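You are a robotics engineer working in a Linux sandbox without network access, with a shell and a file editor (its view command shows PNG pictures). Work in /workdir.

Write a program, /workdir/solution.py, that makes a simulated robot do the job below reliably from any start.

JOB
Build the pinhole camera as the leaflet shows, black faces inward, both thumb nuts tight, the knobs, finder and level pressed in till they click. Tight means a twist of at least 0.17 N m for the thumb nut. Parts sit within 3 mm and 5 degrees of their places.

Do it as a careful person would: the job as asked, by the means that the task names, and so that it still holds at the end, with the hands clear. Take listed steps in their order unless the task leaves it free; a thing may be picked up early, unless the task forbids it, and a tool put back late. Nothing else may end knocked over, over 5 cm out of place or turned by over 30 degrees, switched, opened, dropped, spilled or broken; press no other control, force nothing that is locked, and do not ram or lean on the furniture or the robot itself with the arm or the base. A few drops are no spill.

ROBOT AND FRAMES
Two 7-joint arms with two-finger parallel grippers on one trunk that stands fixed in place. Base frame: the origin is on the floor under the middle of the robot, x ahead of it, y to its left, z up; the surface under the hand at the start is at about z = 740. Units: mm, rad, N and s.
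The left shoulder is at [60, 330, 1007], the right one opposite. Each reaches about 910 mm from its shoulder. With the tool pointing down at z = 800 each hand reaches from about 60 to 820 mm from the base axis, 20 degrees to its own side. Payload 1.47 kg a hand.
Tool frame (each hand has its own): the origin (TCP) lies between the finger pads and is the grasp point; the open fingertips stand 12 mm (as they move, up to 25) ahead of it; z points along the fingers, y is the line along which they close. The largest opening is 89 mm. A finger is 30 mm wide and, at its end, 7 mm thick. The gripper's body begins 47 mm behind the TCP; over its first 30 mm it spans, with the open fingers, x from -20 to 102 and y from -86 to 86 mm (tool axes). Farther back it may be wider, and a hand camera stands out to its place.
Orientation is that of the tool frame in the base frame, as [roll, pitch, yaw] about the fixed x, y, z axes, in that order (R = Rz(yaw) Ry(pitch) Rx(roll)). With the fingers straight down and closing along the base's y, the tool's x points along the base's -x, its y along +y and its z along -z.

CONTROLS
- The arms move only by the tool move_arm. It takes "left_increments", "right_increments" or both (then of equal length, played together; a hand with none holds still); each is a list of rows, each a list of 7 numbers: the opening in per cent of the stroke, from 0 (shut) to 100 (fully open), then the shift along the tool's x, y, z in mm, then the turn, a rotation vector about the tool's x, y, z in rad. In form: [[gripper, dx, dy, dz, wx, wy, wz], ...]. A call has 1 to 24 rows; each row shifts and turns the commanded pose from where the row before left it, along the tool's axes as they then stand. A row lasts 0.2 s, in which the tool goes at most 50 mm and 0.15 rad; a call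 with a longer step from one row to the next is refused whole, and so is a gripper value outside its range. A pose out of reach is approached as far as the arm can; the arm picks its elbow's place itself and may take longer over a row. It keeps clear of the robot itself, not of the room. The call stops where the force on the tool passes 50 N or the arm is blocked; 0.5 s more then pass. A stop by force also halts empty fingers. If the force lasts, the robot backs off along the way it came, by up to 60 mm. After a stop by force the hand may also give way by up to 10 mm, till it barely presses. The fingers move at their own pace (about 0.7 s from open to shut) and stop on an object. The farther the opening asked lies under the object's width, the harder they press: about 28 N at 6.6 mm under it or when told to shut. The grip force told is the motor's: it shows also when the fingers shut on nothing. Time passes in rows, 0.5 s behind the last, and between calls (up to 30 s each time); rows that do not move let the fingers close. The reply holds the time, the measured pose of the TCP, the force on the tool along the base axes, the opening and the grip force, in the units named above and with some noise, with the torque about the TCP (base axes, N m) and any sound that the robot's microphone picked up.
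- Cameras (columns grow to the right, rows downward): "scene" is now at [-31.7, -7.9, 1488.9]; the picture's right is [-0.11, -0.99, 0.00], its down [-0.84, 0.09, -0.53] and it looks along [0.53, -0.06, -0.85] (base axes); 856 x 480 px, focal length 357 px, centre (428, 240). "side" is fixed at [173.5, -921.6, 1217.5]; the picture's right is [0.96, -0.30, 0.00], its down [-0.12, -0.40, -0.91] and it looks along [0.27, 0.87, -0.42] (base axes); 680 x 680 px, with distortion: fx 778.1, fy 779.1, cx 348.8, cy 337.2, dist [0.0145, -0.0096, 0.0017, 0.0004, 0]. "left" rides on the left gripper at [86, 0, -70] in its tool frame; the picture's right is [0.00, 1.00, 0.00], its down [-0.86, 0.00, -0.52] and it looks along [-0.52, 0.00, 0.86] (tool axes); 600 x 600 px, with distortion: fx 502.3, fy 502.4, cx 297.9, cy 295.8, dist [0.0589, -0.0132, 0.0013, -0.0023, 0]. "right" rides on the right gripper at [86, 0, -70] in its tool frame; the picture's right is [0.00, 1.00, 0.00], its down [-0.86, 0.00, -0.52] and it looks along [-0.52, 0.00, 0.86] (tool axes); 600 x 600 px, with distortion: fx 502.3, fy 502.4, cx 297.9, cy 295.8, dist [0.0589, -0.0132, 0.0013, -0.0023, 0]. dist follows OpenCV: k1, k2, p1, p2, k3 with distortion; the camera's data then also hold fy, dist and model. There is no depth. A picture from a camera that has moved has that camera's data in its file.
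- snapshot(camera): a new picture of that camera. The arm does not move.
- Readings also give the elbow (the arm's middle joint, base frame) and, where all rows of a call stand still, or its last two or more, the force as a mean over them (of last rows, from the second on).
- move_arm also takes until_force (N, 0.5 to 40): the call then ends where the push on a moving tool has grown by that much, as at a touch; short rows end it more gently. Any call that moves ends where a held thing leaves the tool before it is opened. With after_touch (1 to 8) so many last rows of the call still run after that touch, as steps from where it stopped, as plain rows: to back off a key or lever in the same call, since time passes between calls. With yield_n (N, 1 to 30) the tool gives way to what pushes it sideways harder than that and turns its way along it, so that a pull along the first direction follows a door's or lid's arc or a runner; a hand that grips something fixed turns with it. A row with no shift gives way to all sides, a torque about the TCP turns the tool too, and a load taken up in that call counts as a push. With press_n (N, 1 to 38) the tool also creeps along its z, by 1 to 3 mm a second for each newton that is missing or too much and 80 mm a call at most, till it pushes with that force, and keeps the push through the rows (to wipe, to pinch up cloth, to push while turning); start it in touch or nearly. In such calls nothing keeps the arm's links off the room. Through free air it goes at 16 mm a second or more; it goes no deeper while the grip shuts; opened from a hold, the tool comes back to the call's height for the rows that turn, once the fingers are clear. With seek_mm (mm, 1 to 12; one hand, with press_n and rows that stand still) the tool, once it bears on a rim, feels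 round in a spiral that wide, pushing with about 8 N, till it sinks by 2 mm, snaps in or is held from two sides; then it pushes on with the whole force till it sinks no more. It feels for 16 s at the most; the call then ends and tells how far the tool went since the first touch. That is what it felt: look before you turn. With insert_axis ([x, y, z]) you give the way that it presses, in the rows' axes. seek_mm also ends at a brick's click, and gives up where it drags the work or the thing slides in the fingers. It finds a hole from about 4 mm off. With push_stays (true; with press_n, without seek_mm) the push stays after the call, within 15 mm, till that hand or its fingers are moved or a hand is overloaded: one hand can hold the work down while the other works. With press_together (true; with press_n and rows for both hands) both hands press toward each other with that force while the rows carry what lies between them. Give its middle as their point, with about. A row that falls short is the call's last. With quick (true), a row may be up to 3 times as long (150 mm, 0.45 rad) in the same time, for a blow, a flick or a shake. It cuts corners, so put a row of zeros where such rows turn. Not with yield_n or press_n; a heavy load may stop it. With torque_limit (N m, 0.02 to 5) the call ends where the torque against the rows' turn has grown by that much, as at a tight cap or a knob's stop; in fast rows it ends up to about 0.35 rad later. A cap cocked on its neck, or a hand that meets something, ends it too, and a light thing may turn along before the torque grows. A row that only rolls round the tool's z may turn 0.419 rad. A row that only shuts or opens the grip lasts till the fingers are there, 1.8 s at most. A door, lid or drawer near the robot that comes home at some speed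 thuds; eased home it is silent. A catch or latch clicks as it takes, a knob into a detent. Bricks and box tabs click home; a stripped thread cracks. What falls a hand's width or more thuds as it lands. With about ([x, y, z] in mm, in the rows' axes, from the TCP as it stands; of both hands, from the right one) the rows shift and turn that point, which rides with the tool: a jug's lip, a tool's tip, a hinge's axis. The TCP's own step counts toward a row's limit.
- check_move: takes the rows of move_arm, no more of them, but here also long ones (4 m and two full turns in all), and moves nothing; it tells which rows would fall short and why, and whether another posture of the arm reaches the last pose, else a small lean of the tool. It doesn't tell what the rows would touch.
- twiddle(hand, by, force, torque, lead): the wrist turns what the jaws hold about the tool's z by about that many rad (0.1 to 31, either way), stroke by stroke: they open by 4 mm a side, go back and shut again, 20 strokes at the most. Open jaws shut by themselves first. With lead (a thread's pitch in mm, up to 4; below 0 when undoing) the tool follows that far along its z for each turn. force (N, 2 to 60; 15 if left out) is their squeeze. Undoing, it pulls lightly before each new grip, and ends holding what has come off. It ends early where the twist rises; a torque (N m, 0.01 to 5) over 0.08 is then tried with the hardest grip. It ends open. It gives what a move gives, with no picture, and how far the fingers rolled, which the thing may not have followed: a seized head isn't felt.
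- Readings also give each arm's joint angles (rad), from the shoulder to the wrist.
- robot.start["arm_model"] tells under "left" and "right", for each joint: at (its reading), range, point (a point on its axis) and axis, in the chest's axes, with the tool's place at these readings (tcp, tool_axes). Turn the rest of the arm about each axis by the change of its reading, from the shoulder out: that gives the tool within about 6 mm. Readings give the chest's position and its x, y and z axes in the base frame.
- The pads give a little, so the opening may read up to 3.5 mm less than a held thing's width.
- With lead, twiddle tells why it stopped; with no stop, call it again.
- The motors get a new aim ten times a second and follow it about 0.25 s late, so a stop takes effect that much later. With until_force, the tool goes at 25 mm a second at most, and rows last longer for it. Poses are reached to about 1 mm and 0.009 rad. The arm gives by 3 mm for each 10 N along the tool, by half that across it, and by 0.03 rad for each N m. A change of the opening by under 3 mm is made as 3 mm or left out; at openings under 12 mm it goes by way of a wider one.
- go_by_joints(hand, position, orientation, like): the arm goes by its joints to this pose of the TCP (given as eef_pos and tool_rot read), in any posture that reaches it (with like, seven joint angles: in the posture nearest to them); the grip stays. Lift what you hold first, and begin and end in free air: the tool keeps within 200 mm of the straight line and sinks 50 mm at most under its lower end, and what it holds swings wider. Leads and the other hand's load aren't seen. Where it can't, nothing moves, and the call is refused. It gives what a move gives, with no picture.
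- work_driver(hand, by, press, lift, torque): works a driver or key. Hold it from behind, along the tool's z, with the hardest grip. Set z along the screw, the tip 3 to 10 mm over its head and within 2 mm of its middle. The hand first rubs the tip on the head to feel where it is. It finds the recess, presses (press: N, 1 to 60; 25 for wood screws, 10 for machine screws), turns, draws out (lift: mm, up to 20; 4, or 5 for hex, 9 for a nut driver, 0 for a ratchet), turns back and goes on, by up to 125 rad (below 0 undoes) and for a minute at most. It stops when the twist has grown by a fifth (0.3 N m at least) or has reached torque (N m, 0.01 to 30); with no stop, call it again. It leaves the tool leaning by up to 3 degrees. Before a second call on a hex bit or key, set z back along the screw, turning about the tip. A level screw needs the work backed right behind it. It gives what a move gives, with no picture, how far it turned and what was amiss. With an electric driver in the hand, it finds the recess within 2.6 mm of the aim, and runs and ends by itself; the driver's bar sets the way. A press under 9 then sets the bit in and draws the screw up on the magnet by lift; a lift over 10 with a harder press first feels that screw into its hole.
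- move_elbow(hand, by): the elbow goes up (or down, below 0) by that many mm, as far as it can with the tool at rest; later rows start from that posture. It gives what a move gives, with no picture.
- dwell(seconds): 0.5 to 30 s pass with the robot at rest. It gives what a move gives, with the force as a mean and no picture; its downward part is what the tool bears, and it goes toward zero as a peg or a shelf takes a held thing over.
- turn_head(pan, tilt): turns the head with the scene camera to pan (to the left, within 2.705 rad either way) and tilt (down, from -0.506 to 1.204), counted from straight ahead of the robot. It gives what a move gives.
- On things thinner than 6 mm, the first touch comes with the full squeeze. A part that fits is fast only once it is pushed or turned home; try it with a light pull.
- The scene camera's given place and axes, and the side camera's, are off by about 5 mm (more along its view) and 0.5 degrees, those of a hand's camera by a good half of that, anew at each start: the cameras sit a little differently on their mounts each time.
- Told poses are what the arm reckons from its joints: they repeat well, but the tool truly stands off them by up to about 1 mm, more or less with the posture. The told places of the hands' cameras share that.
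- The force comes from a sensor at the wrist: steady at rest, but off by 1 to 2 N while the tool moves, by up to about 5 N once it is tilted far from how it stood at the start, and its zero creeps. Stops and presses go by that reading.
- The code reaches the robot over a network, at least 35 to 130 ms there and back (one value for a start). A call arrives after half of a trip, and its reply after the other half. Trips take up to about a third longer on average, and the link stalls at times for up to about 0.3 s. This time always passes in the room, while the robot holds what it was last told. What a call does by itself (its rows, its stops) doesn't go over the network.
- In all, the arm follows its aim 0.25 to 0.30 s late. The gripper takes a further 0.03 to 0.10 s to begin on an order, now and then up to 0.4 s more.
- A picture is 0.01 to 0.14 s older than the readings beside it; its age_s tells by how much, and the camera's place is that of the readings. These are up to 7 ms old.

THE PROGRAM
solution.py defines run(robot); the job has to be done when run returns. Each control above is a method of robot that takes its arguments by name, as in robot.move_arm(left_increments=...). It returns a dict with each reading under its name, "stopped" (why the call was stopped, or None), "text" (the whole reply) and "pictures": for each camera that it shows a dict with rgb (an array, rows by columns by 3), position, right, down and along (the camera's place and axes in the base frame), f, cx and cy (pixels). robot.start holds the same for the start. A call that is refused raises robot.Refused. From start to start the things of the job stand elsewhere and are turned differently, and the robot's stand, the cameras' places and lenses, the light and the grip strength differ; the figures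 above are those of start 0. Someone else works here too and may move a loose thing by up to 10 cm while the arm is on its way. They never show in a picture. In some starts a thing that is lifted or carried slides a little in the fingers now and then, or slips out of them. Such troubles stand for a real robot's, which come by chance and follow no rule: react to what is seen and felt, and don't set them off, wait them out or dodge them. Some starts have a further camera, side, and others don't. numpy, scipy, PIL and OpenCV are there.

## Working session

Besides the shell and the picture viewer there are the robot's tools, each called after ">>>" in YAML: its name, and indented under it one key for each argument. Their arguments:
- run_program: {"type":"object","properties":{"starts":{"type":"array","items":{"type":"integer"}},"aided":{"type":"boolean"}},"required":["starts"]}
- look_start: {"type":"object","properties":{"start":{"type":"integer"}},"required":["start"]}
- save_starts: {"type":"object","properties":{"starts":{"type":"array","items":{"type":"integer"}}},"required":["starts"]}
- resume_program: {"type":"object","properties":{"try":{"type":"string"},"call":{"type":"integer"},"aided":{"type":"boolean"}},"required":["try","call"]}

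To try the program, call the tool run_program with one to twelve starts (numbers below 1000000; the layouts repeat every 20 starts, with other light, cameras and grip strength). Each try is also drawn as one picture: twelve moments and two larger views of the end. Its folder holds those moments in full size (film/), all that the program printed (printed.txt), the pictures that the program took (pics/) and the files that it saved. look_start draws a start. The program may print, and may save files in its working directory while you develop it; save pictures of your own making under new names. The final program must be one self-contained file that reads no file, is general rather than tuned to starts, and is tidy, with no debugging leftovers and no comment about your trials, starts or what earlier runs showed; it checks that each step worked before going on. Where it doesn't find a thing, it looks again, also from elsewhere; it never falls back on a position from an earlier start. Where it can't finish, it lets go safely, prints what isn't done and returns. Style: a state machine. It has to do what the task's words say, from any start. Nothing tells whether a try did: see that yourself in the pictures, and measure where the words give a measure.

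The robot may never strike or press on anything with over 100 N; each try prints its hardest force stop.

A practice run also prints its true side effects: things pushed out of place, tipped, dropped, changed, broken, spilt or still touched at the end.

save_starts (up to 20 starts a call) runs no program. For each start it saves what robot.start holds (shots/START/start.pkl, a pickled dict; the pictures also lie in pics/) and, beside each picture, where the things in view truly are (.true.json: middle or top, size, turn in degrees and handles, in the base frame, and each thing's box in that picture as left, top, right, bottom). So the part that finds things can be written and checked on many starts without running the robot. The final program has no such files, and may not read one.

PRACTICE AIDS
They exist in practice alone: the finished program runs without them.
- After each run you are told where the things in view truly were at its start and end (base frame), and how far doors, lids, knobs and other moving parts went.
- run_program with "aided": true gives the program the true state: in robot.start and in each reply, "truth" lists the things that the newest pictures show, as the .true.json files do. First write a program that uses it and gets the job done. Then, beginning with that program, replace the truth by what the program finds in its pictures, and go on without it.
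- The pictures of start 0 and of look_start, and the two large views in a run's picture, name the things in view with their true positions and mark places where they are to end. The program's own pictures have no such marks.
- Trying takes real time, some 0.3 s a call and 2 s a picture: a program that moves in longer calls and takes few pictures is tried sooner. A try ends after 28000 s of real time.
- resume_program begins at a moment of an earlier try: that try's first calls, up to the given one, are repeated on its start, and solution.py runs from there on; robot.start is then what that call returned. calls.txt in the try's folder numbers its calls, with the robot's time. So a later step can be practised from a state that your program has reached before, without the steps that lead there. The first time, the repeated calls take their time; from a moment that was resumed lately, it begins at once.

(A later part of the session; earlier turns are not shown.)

```bash
cd /workdir; ls; ls dev; wc -l dev/p0*.py
```

```text
dev
pics
runs
shots
solution.py
start0
v
Tf.pkl
Tt.pkl
base_fit.pkl
c1.py
c2.py
c3.py
colours.py
d1.py
d2.py
ds.py
ex1.py
ex2.py
ex3.py
ex4.py
ex5.py
ex6.py
exlib.py
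gmm.py
lib0.py
m1.py
m2.py
m3.py
m4.py
m5.py
m6.py
mounts.pkl
mounts0.pkl
p00_head.py
p01_geom.py
p02_shape.py
p03_parts.py
p04_view.py
p05_find.py
p06_arm.py
p07_route.py
p08_bench.py
rs.sh
samples.pkl
show.py
t1.py
tr1.py
   21 dev/p00_head.py
   65 dev/p01_geom.py
  207 dev/p02_shape.py
  189 dev/p03_parts.py
  191 dev/p04_view.py
  222 dev/p05_find.py
  217 dev/p06_arm.py
   44 dev/p07_route.py
  124 dev/p08_bench.py
 1280 total
```

```bash
cd /workdir/dev; cat p00_head.py p01_geom.py p02_shape.py p03_parts.py
```

```text
"""Builds the pinhole camera kit with two arms.

Parts are found by fitting their solid models to the edges in the hand cameras' pictures. Each
part is measured again in the fingers, set on its place under force control and checked. A
state machine walks through the leaflet's steps. Units: mm, rad, N; poses are 4 x 4 matrices.
"""
import functools
import itertools
import math

import cv2
import numpy as np
from scipy.spatial.transform import Rotation

cv2.setNumThreads(1)

TABLE = 740.0
HANDS = ("left", "right")
UP = np.array([0.0, 0.0, 1.0])


# ---------------------------------------------------------------- geometry

def rot(vector):
    return cv2.Rodrigues(np.asarray(vector, float))[0]


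def rotvec(matrix):
    return Rotation.from_matrix(matrix[:3, :3]).as_rotvec()


def pose(position=(0, 0, 0), rotation=None):
    T = np.eye(4)
    T[:3, 3] = position
    if rotation is not None:
        T[:3, :3] = rotation
    return T


def shift(x=0.0, y=0.0, z=0.0):
    return pose((x, y, z))


def turn(x=0.0, y=0.0, z=0.0):
    return pose(rotation=rot((x, y, z)))


def inv(T):
    return pose(-T[:3, :3].T @ T[:3, 3], T[:3, :3].T)


def apply(T, points):
    return np.asarray(points, float) @ T[:3, :3].T + T[:3, 3]


def unit(v):
    return v / (np.linalg.norm(v, axis=-1, keepdims=True) + 1e-12)


def norm(v):
    return float(np.linalg.norm(v))


def yaw_of(T):
    return math.atan2(T[1, 0], T[0, 0])


def wrap(angle):
    return (angle + math.pi) % (2 * math.pi) - math.pi


def angle_between(a, b):
    return math.acos(max(-1.0, min(1.0, float(unit(a) @ unit(b)))))


def apart(A, B):
    """Distance and angle between two poses."""
    return norm(A[:3, 3] - B[:3, 3]), norm(rotvec(A[:3, :3].T @ B[:3, :3]))


def cross(a, b):
    return np.stack([a[..., 1] * b[..., 2] - a[..., 2] * b[..., 1],
                     a[..., 2] * b[..., 0] - a[..., 0] * b[..., 2],
                     a[..., 0] * b[..., 1] - a[..., 1] * b[..., 0]], -1)


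# ---------------------------------------------------------------- solid models

PAINT = {name: i for i, name in enumerate((
    "mat", "walnut", "pine", "black", "brass", "white", "red", "blue", "green", "lime", "steel",
    "print", "grey"))}


def box(x, y, z, paint):
    """A box by its ranges; a single number is a width about zero."""
    spans = [(-v / 2, v / 2) if np.isscalar(v) else sorted(v) for v in (x, y, z)]
    return ("box", np.array(spans, float).T, paint)


def cyl(diameter, z, paint, at=(0.0, 0.0)):
    """A cylinder along z."""
    return ("cyl", np.array([at[0], at[1], diameter / 2, z[0], z[1]], float), paint)


def segment(a, b, step):
    a, b = np.asarray(a, float), np.asarray(b, float)
    n = max(1, int(round(norm(b - a) / step)))
    t = (np.arange(n) + 0.5) / n
    return a + t[:, None] * (b - a), np.tile(unit(b - a), (n, 1))


def circle(centre, radius, step, axis=2):
    n = max(10, int(round(2 * math.pi * radius / step)))
    a = np.arange(n) * 2 * math.pi / n
    e = np.eye(3)
    u, v = e[(axis + 1) % 3], e[(axis + 2) % 3]
    c, s = np.cos(a)[:, None], np.sin(a)[:, None]
    return np.asarray(centre, float) + radius * (c * u + s * v), c * v - s * u


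class Shape:
    """A union of boxes and cylinders, with sample points on the edges that a camera sees.

    discs are holes or spots (centre, diameter, axis, paint); lines are further edges.
    """

    def __init__(self, solids, discs=(), lines=(), step=2.5):
        self.solids, self.discs, self.lines, self.step = list(solids), list(discs), list(lines), step
        self.boxes = np.array([s[1] for s in solids if s[0] == "box"]).reshape(-1, 2, 3)
        self.cyls = np.array([s[1] for s in solids if s[0] == "cyl"]).reshape(-1, 5)
        self.paints = np.array([PAINT[s[2]] for kind in ("box", "cyl")
                                for s in solids if s[0] == kind])
        self.bounds = np.array(list(self.boxes) + [
            [[x - r, y - r, z0], [x + r, y + r, z1]] for x, y, r, z0, z1 in self.cyls])
        self.lo, self.hi = self.bounds[:, 0].min(0), self.bounds[:, 1].max(0)
        self.middle, self.radius = (self.lo + self.hi) / 2, norm(self.hi - self.lo) / 2
        edges = [self._real(*e) for e in self._solid_edges()]
        edges += [circle(c, d / 2, step * 0.6, axis) for c, d, axis, _ in discs]
        edges += [segment(a, b, step) for a, b in lines]
        self.points = np.vstack([e[0] for e in edges])
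        self.tangents = np.vstack([e[1] for e in edges])
        self._skin = None

    def _solid_edges(self):
        e = np.eye(3)
        for k, span in enumerate(self.boxes):
            for a, i, j in itertools.product(range(3), (0, 1), (0, 1)):
                b, c = (a + 1) % 3, (a + 2) % 3
                if span[1, a] - span[0, a] > 1.2:
                    corner = span[i, b] * e[b] + span[j, c] * e[c]
                    P, D = segment(corner + span[0, a] * e[a], corner + span[1, a] * e[a],
                                   self.step)
                    yield P, D, (2 * i - 1) * e[b], (2 * j - 1) * e[c], self.paints[k]
        for k, (x, y, r, z0, z1) in enumerate(self.cyls):
            for z, way in ((z0, -UP), (z1, UP)):
                P, D = circle((x, y, z), r, self.step * 0.8)
                yield P, D, way, cross(D, UP), self.paints[len(self.boxes) + k]

    def _real(self, P, D, n1, n2, paint):
        """Drops the samples that are buried or lie on a flat seam between like colours."""
        outer, side1, side2 = (self.paint_at(P + 0.08 * d) for d in (n1 + n2, n1 - n2, n2 - n1))
        seam = (outer < 0) & ((side1 == paint) | (side2 == paint))
        buried = (side1 >= 0) & (side2 >= 0)
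        return P[~seam & ~buried], D[~seam & ~buried]

    @property
    def skin(self):
        """Points spread over the surface, with their normals (scaled by area) and paints."""
        if self._skin is None:
            size = self.hi - self.lo
            step = math.sqrt(2 * (size @ np.roll(size, 1)) / 700)
            parts = [(P, N, np.full(len(P), paint)) for P, N, paint in self._faces(step)]
            P, N, paints = (np.concatenate(column) for column in zip(*parts))
            for centre, diameter, _, paint in self.discs:
                paints[np.linalg.norm(P - centre, axis=1) < diameter / 2] = PAINT[paint]
            keep = self.paint_at(P + 0.05 * unit(N)) < 0
            self._skin = P[keep], N[keep], paints[keep]
        return self._skin

    def _faces(self, step):
        def cells(lo, hi):
            n = max(1, int(round((hi - lo) / step)))
            return lo + (np.arange(n) + 0.5) * (hi - lo) / n, (hi - lo) / n

        for k, span in enumerate(self.boxes):
            for a, side in itertools.product(range(3), (0, 1)):
                b, c = (a + 1) % 3, (a + 2) % 3
                (u, du), (v, dv) = cells(*span[:, b]), cells(*span[:, c])
                P = np.zeros((len(u) * len(v), 3))
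                P[:, a], P[:, b], P[:, c] = span[side, a], np.repeat(u, len(v)), np.tile(v, len(u))
                if min(du, dv) > 0.5:
                    yield P, np.tile(np.eye(3)[a] * (2 * side - 1) * du * dv, (len(P), 1)), self.paints[k]
        for k, (x, y, r, z0, z1) in enumerate(self.cyls, len(self.boxes)):
            ring, along = circle((x, y, 0), r, step)
            heights, dz = cells(z0, z1)
            for z in heights:
                yield ring + z * UP, cross(along, UP) * dz * 2 * math.pi * r / len(ring), self.paints[k]
            radii, dr = cells(0, r)
            for radius, (z, way) in itertools.product(radii, ((z0, -UP), (z1, UP))):
                P = circle((x, y, z), radius, step)[0]
                yield P, np.tile(way * dr * 2 * math.pi * radius / len(P), (len(P), 1)), self.paints[k]

    def placed(self, T):
        """The solids and discs of this shape under a pose made of quarter turns about z."""
        solids = []
        for kind, data, paint in self.solids:
            if kind == "box":
                solids.append((kind, np.sort(apply(T, data), 0), paint))
            else:
                x, y, z = apply(T, (data[0], data[1], 0))
                solids.append((kind, np.array([x, y, data[2], data[3] + z, data[4] + z]), paint))
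        discs = [(apply(T, c), d, int(np.abs(T[:3, axis]).argmax()), paint)
                 for c, d, axis, paint in self.discs]
        return solids, discs, [apply(T, line) for line in self.lines]

    def lowest(self, R):
        """How far the shape reaches under its origin when turned by R."""
        down = -R[2]
        depths = [np.maximum(self.boxes[:, 0] * down, self.boxes[:, 1] * down).sum(1),
                  self.cyls[:, :2] @ down[:2] + self.cyls[:, 2] * norm(down[:2])
                  + np.maximum(self.cyls[:, 3] * down[2], self.cyls[:, 4] * down[2])]
        return float(np.concatenate(depths).max())

    def paint_at(self, P):
        """The paint of the solid that holds each point, or -1."""
        Q = P[:, None]
        inside = [((Q > self.boxes[:, 0]) & (Q < self.boxes[:, 1])).all(2),
                  (((Q[..., :2] - self.cyls[:, :2]) ** 2).sum(2) < self.cyls[:, 2] ** 2)
                  & (Q[..., 2] > self.cyls[:, 3]) & (Q[..., 2] < self.cyls[:, 4])]
        inside = np.hstack(inside)
        return np.where(inside.any(1), self.paints[inside.argmax(1)], -1)

    def edges(self, eye):
        """Edge points and their tangents, with the cylinders' outlines as seen from eye."""
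        points, tangents = [self.points], [self.tangents]
        for x, y, r, z0, z1 in self.cyls:
            dx, dy = eye[0] - x, eye[1] - y
            far = math.hypot(dx, dy)
            if far > 1.5 * r and z1 - z0 > 2:
                for side in (-1, 1):
                    a = math.atan2(dy, dx) + side * math.acos(r / far)
                    px, py = x + r * math.cos(a), y + r * math.sin(a)
                    P, D = segment((px, py, z0), (px, py, z1), self.step)
                    points.append(P)
                    tangents.append(D)
        return np.vstack(points), np.vstack(tangents)

    def cast(self, eye, rays, grow=0.0):
        """Where the rays eye + t * ray first meet the shape: t (inf for none) and paint."""
        rays = np.where(np.abs(rays) < 1e-9, 1e-9, rays).astype(np.float32)
        over = 1 / rays
        hits = []
        if len(self.boxes):
            near, far = -np.inf, np.inf
            for a in range(3):
                t0 = (self.boxes[:, 0, a] - grow - eye[a]).astype(np.float32)[:, None] * over[:, a]
                t1 = (self.boxes[:, 1, a] + grow - eye[a]).astype(np.float32)[:, None] * over[:, a]
                near = np.maximum(near, np.minimum(t0, t1))
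                far = np.minimum(far, np.maximum(t0, t1))
            hits.append(np.where((near < far) & (far > 0), near, np.inf))
        if len(self.cyls):
            x, y, r, z0, z1 = (self.cyls - [eye[0], eye[1], -grow, eye[2] + grow,
                                            eye[2] - grow]).T[..., None].astype(np.float32)
            flat = rays[:, 0] ** 2 + rays[:, 1] ** 2
            mid = (x * rays[:, 0] + y * rays[:, 1]) / flat
            left = r * r - (x * rays[:, 1] - y * rays[:, 0]) ** 2 / flat
            half = np.sqrt(np.maximum(left, 0) / flat)
            t0, t1 = z0 * over[:, 2], z1 * over[:, 2]
            near = np.maximum(mid - half, np.minimum(t0, t1))
            far = np.minimum(mid + half, np.maximum(t0, t1))
            hits.append(np.where((left > 0) & (near < far) & (far > 0), near, np.inf))
        hits = np.vstack(hits)
        first = hits.argmin(0)
        return hits[first, np.arange(len(rays))], self.paints[first]

    def distance(self, P):
        """How far each point is from the shape; below zero inside it."""
        x, y, z = P.T
        lo, hi, c = self.boxes[:, 0, :, None], self.boxes[:, 1, :, None], self.cyls[:, :, None]
        a, b, d = (np.maximum(lo[:, i] - p, p - hi[:, i]) for i, p in enumerate((x, y, z)))
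        radial = np.hypot(x - c[:, 0], y - c[:, 1]) - c[:, 2]
        a, b = np.vstack([a, radial]), np.vstack([b, np.full_like(radial, -1e3)])
        d = np.vstack([d, np.maximum(c[:, 3] - z, z - c[:, 4])])
        outside = np.sqrt(np.maximum(a, 0) ** 2 + np.maximum(b, 0) ** 2 + np.maximum(d, 0) ** 2)
        return (outside + np.minimum(np.maximum(np.maximum(a, b), d), 0)).min(0)


def joined(solids):
    """One shape from several (shape, pose) that are upright and square to each other."""
    columns = zip(*(shape.placed(T) for shape, T in solids))
    return Shape(*(list(itertools.chain(*column)) for column in columns))


# ---------------------------------------------------------------- the kit
# A part's frame is that of the finished camera: x to the right as seen from the front, y to the
# back, z up from the part's seat.

DECK, WALL, POST = 14.0, 70.0, 101.0
LID = DECK + WALL + 8.0
QUARTER = math.pi / 2
BOTH = (-1, 1)


def hole(x, y, z, diameter, axis=2, paint="black"):
    return (np.array([x, y, z], float), diameter, axis, paint)


def base_shape():
    solids = [box(179.1, 79.0, (0, DECK), "walnut"), box(139.4, 43.2, (DECK, DECK + 0.1), "black"),
              box(60.2, (-39.8, -39.5), (2, DECK - 2), "white")]
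    pins = ((80, 13, 9.5, 3.4), (80, -13, 9.5, 3.4), (53, 0, 10, 3), (31, -15.2, 14, 2.5),
            (31, 2, 14, 2.5), (31, 16, 30, 2.6))
    for k in BOTH:
        solids += [cyl(d, (DECK, DECK + h), "brass", (k * x, y)) for x, y, h, d in pins]
        solids.append(cyl(5.5, (DECK, POST - 0.5), "steel", (k * 80, 0)))
    return Shape(solids)


def block_shape():
    solids = [box((-10, 5), 65.8, (0, WALL), "walnut"), box((5, 10), 43, (0, WALL), "walnut"),
              box((10, 10.1), 42, (2, WALL - 1), "black")]
    solids += [box((5, 10), (k * 28.5, k * 32.9), (0, WALL), "walnut") for k in BOTH]
    holes = [hole(0, 0, WALL, 7), hole(0, 0, 0, 7)] + [hole(0, k * 13, 0, 6) for k in BOTH]
    return Shape(solids, holes, step=2.0)


def panel_shape(front):
    """A side panel, lined with black on its +y face; the front one has rails on both faces."""
    solids = [box(148.6, 5.8, (0, 69.7), "pine"), box(138, (2.9, 3.0), (2, 68.7), "black")]
    if not front:
        return Shape(solids, [hole(0, y, 35, 17, 1, "red") for y in (-2.9, 3.0)], step=2.0)
    for k, (way, paint) in itertools.product(BOTH, ((-1, "brass"), (1, "black"))):
        solids += [box((k * 15.5, k * 18.9), (way * 2.9, way * 7), (0, 66), paint),
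                   box((k * 12, k * 18.9), (way * 7, way * 9), (0, 66), paint)]
    return Shape(solids, [hole(0, y, 35, 17.8, 1, "steel") for y in (-2.9, 3.0)], step=2.0)


def top_shape():
    holes = [hole(k * 80, 0, z, 7) for k in BOTH for z in (0, 8)]
    holes += [hole(k * 53, 0, z, 5.3) for k in BOTH for z in (0, 8)] + [hole(27.5, 0, 8, 5.3)]
    corners = [(4.55 * a, 4.55 * b, 8) for a, b in ((-1, -1), (1, -1), (1, 1), (-1, 1))]
    return Shape([box(180, 55.8, (0, 8), "walnut")], holes,
                 list(zip(corners, corners[1:] + corners[:1])), step=2.0)


def finder_shape():
    solids = [box(27, 18, (0, 4.6), "green"), box(27, 18, (23.2, 25.7), "green"),
              box(7.5, 7.5, (-5, 0), "steel")]
    solids += [box((k * 9.3, k * 13.5), 18, (4.6, 23.2), "green") for k in BOTH]
    return Shape(solids, step=1.2)


def tube(layers, bore):
    """Coaxial cylinders (diameter, top, paint), one on the other, with a bore through them."""
    bottoms = [0] + [top for _, top, _ in layers]
    return Shape([cyl(d, (z, top), paint) for z, (d, top, paint) in zip(bottoms, layers)],
                 [hole(0, 0, 0, bore), hole(0, 0, bottoms[-1], bore)], step=1.5)


class Jaw:
    """A way to pinch a part: along its x (0) or y (1), over width, on faces that are rectangles
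    (u0, u1, z0, z1), with the fingers aimed at one of the points aims (u, z)."""

    def __init__(self, axis, width, faces, aims, cost=0.0):
        self.axis, self.width, self.faces, self.aims, self.cost = axis, width, faces, aims, cost


class Kind:
    """A sort of thing.

    tints: the paints that show where it is. rests: how it can lie, as turns from upright.
    spin: its likeness under turns about z (1, 2 or 0 for round). entry: heights over its seat
    where it meets something to go on or into. fall: how far over its seat it may be let go.
    """

    def __init__(self, name, shape, tints, rests=((0, 0, 0),), spin=1, ends_alike=False,
                 jaws=(), entry=(), fall=0.0, leans=0.02, usual=1):
        self.name, self.shape, self.spin, self.jaws = name, shape, spin, jaws
        self.tints = [PAINT[t] for t in tints.split()]
        self.rests, self.usual = [rot(r) for r in rests], usual
        self.ends_alike, self.entry, self.fall, self.leans = ends_alike, entry, fall, leans

    def likenesses(self):
        """The poses in which it looks as it does at rest."""
        count = self.spin or 24
        spins = [turn(z=2 * math.pi * i / count) for i in range(count)]
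        if self.ends_alike:
            spins += [shift(z=self.shape.hi[2]) @ turn(y=math.pi) @ S for S in spins]
        return spins


UPRIGHT, OVER = (0, 0, 0), (math.pi, 0, 0)
BACK, FACE = (-QUARTER, 0, 0), (QUARTER, 0, 0)
LEFT, RIGHT = (0, -QUARTER, 0), (0, QUARTER, 0)


def rod_jaw(width, height):
    return Jaw(1, width, [(-1, 1, 0, height)], [(0, height), (0, height - 9), (0, height / 2)])


def slab_jaws(axis, thickness, width, height):
    """Across a slab's faces at its top, or across its narrow sides."""
    aims = [(0, height), (0, height - 10), (0, height / 2), (0, 12)]
    return (Jaw(axis, thickness, [(-width / 2, width / 2, 0, height)], aims[:2]),
            Jaw(1 - axis, width, [(-thickness / 2, thickness / 2, 0, height)], aims, 1.5))


PANEL_EDGES = Jaw(2, 69.7, [(-74, 74, -3, 3)], [(-56, 0), (56, 0), (0, 0)], 1.0)
KINDS = {kind.name: kind for kind in (
    Kind("rack", Shape([box(279.7, 209.7, (0, 22), "pine")], step=4), "pine"),
    Kind("tray", Shape([box(249.9, 209.8, (0, 18), "pine")],
                       [hole(x, -10, 18, d) for x, d in ((-95, 6), (-35, 6), (30, 9.4), (95, 6))],
                       step=4), "pine"),
    Kind("leaflet", Shape([box(423.8, (0, 2), (0, 303), "print")], step=8), "white",
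         rests=((-math.radians(30), 0, 0),)),
    Kind("base", base_shape(), "walnut black"),
    Kind("roller", tube([(10.2, 64, "steel")], 4.7), "white", (UPRIGHT, RIGHT), 0, True,
         [rod_jaw(10, 64)], (30,), 6),
    Kind("baffle", Shape([box(7.9, 28.8, (0, 68.5), "black")], step=1.5), "black",
         (UPRIGHT, RIGHT, BACK), 2, False, slab_jaws(0, 8, 29, 68.5), (14,), 6),
    Kind("film roll", tube([(24.7, 1.5, "black"), (24.4, 23.5, "red"), (24.4, 41.5, "white"),
                            (24.4, 63.5, "red"), (24.7, 65, "steel")], 6.3),
         "red", (UPRIGHT, RIGHT), 0, True, [rod_jaw(25, 65)], (10,), 3),
    Kind("spool", tube([(25, 1.3, "white"), (12, 63.5, "white"), (25, 64.8, "white")], 6),
         "white", (UPRIGHT, RIGHT), 0, True,
         [Jaw(1, 25, [(-1, 1, 52, 65)], [(0, 65)]), Jaw(1, 12, [(-1, 1, 2, 63)], [(0, 36)], 1.0)],
         (10,), 3),
    Kind("end block", block_shape(), "walnut", (UPRIGHT, LEFT, RIGHT, BACK, FACE), 1, False,
         (Jaw(1, 66, [(-10, 10, 0, 70)], [(0, 70), (0, 58), (0, 35), (0, 12)]),
          Jaw(0, 20, [(-21, 21, 0, 70)], [(0, 70), (0, 35), (-33, 35), (33, 35)], 1.0)),
         (POST - DECK, 9.5), 2),
    Kind("front panel", panel_shape(True), "pine black", (UPRIGHT, BACK, FACE), 1, False,
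         (Jaw(1, 18, [(-19, -12, 0, 66), (12, 19, 0, 66)], [(0, 70)]), PANEL_EDGES), (WALL,), 2, usual=3),
    Kind("window panel", panel_shape(False), "pine black", (UPRIGHT, BACK, FACE), 1, False,
         (Jaw(1, 6, [(-74, 74, 0, 70)], [(0, 70)]), PANEL_EDGES), (WALL,), 2),
    Kind("pinhole plate", Shape([box(29.9, 2.4, (0, 68.7), "brass")], step=1.5), "brass",
         (UPRIGHT, BACK), 2, False, slab_jaws(1, 2.5, 30, 68.7), (66,), 18),
    Kind("top plate", top_shape(), "walnut", (UPRIGHT, OVER), 1, False,
         [Jaw(1, 56, [(-90, 90, 0, 8)], [(0, 8), (-60, 4), (60, 4)])], (POST - DECK - WALL,), 1),
    Kind("thumb nut", Shape([cyl(25, (3.3, 14), "brass"), cyl(14, (0, 3.3), "brass")],
                            [hole(0, 0, 14, 7), hole(0, 0, 0, 7)], step=1.2), "brass",
         (UPRIGHT, (0, 0.85, 0), RIGHT), 0, False, [Jaw(1, 25, [(-1, 1, 3.3, 14)], [(0, 14), (0, 8)])],
         (POST - LID,), 0, 0.2),
    Kind("knob", Shape([cyl(24.4, (3, 15.8), "grey"), cyl(13.8, (0, 3), "grey"),
                        cyl(3.8, (-15, 0), "steel")], step=1.2), "grey",
         (RIGHT, OVER, (0, 1.05, 0)), 0, False,
         [Jaw(1, 24.4, [(-1, 1, 3, 15.8)], [(0, 9.5), (0, 15.8), (0, 20)])], (15,), 4, 0.2, 3),
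    Kind("level", Shape([cyl(18.2, (0, 12), "steel"), cyl(4, (-5, 0), "steel")],
                        [hole(0, 0, 12, 15.5, paint="lime")], step=1.2), "lime",
         (UPRIGHT, RIGHT, OVER), 0, False, [Jaw(1, 18.2, [(-1, 1, 0, 12)], [(0, 12), (-4, 12), (0, 6)])],
         (5,), 1, 0.2),
    Kind("finder", finder_shape(), "green", (BACK, UPRIGHT, RIGHT, OVER), 2, False,
         (Jaw(0, 27, [(-9, 9, 0, 25.7)], [(0, 25.7), (0, 19), (0, 13)]),
          Jaw(1, 18, [(-13.5, 13.5, 0, 25.7)], [(0, 25.7), (-4, 25.7), (0, 13)])), (5,), 1),
    Kind("shutter", Shape([box(29.7, 3.1, (0, 83.5), "blue"), box(29.6, 7.4, (83.5, 96), "blue")],
                          step=1.5), "blue", (UPRIGHT, BACK), 2, False,
         (Jaw(1, 7.5, [(-15, 15, 83.5, 96)], [(0, 96)]),
          Jaw(0, 30, [(-2, 2, 0, 96)], [(0, 96), (0, 86), (0, 48), (0, 20)], 1.5)), (66,), 6),
)}

# Where the kit's holders keep their parts, in the holder's frame.
SLOTS = {
    "rack": [("baffle", shift(x, -75, 4) @ turn(z=QUARTER)) for x in (-95, -15)]
    + [("spool", shift(95, -75, 22)), ("front panel", shift(-50, 5, 4)),
       ("window panel", shift(-50, 80, 4)), ("pinhole plate", shift(95, 5, 4)),
       ("shutter", shift(95, 80, 4))],
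    "tray": [("roller", shift(x, -75, 18)) for x in (35, 95)] + [("top plate", shift(0, 67.3, 28))],
}

# The leaflet's steps in their order: each part with its seat in the base's frame.
STEPS = (
    [("roller", shift(k * 31, 16, DECK)) for k in BOTH]
    + [("baffle", shift(k * 31, -6.6, DECK)) for k in BOTH]
    + [("film roll", shift(-53, 0, DECK)), ("spool", shift(53, 0, DECK)),
       ("end block", shift(-80, 0, DECK)), ("end block", shift(80, 0, DECK) @ turn(z=math.pi)),
       ("front panel", shift(0, -25, DECK)), ("window panel", shift(0, 25, DECK) @ turn(z=math.pi)),
       ("pinhole plate", shift(0, -20, DECK)), ("top plate", shift(0, 0, DECK + WALL))]
    + [("thumb nut", shift(k * 80, 0, LID)) for k in BOTH]
    + [("knob", shift(k * 53, 0, LID)) for k in BOTH]
    + [("level", shift(27.5, 0, LID)), ("finder", shift(0, 0, LID)), ("shutter", shift(0, -30, DECK))])
```

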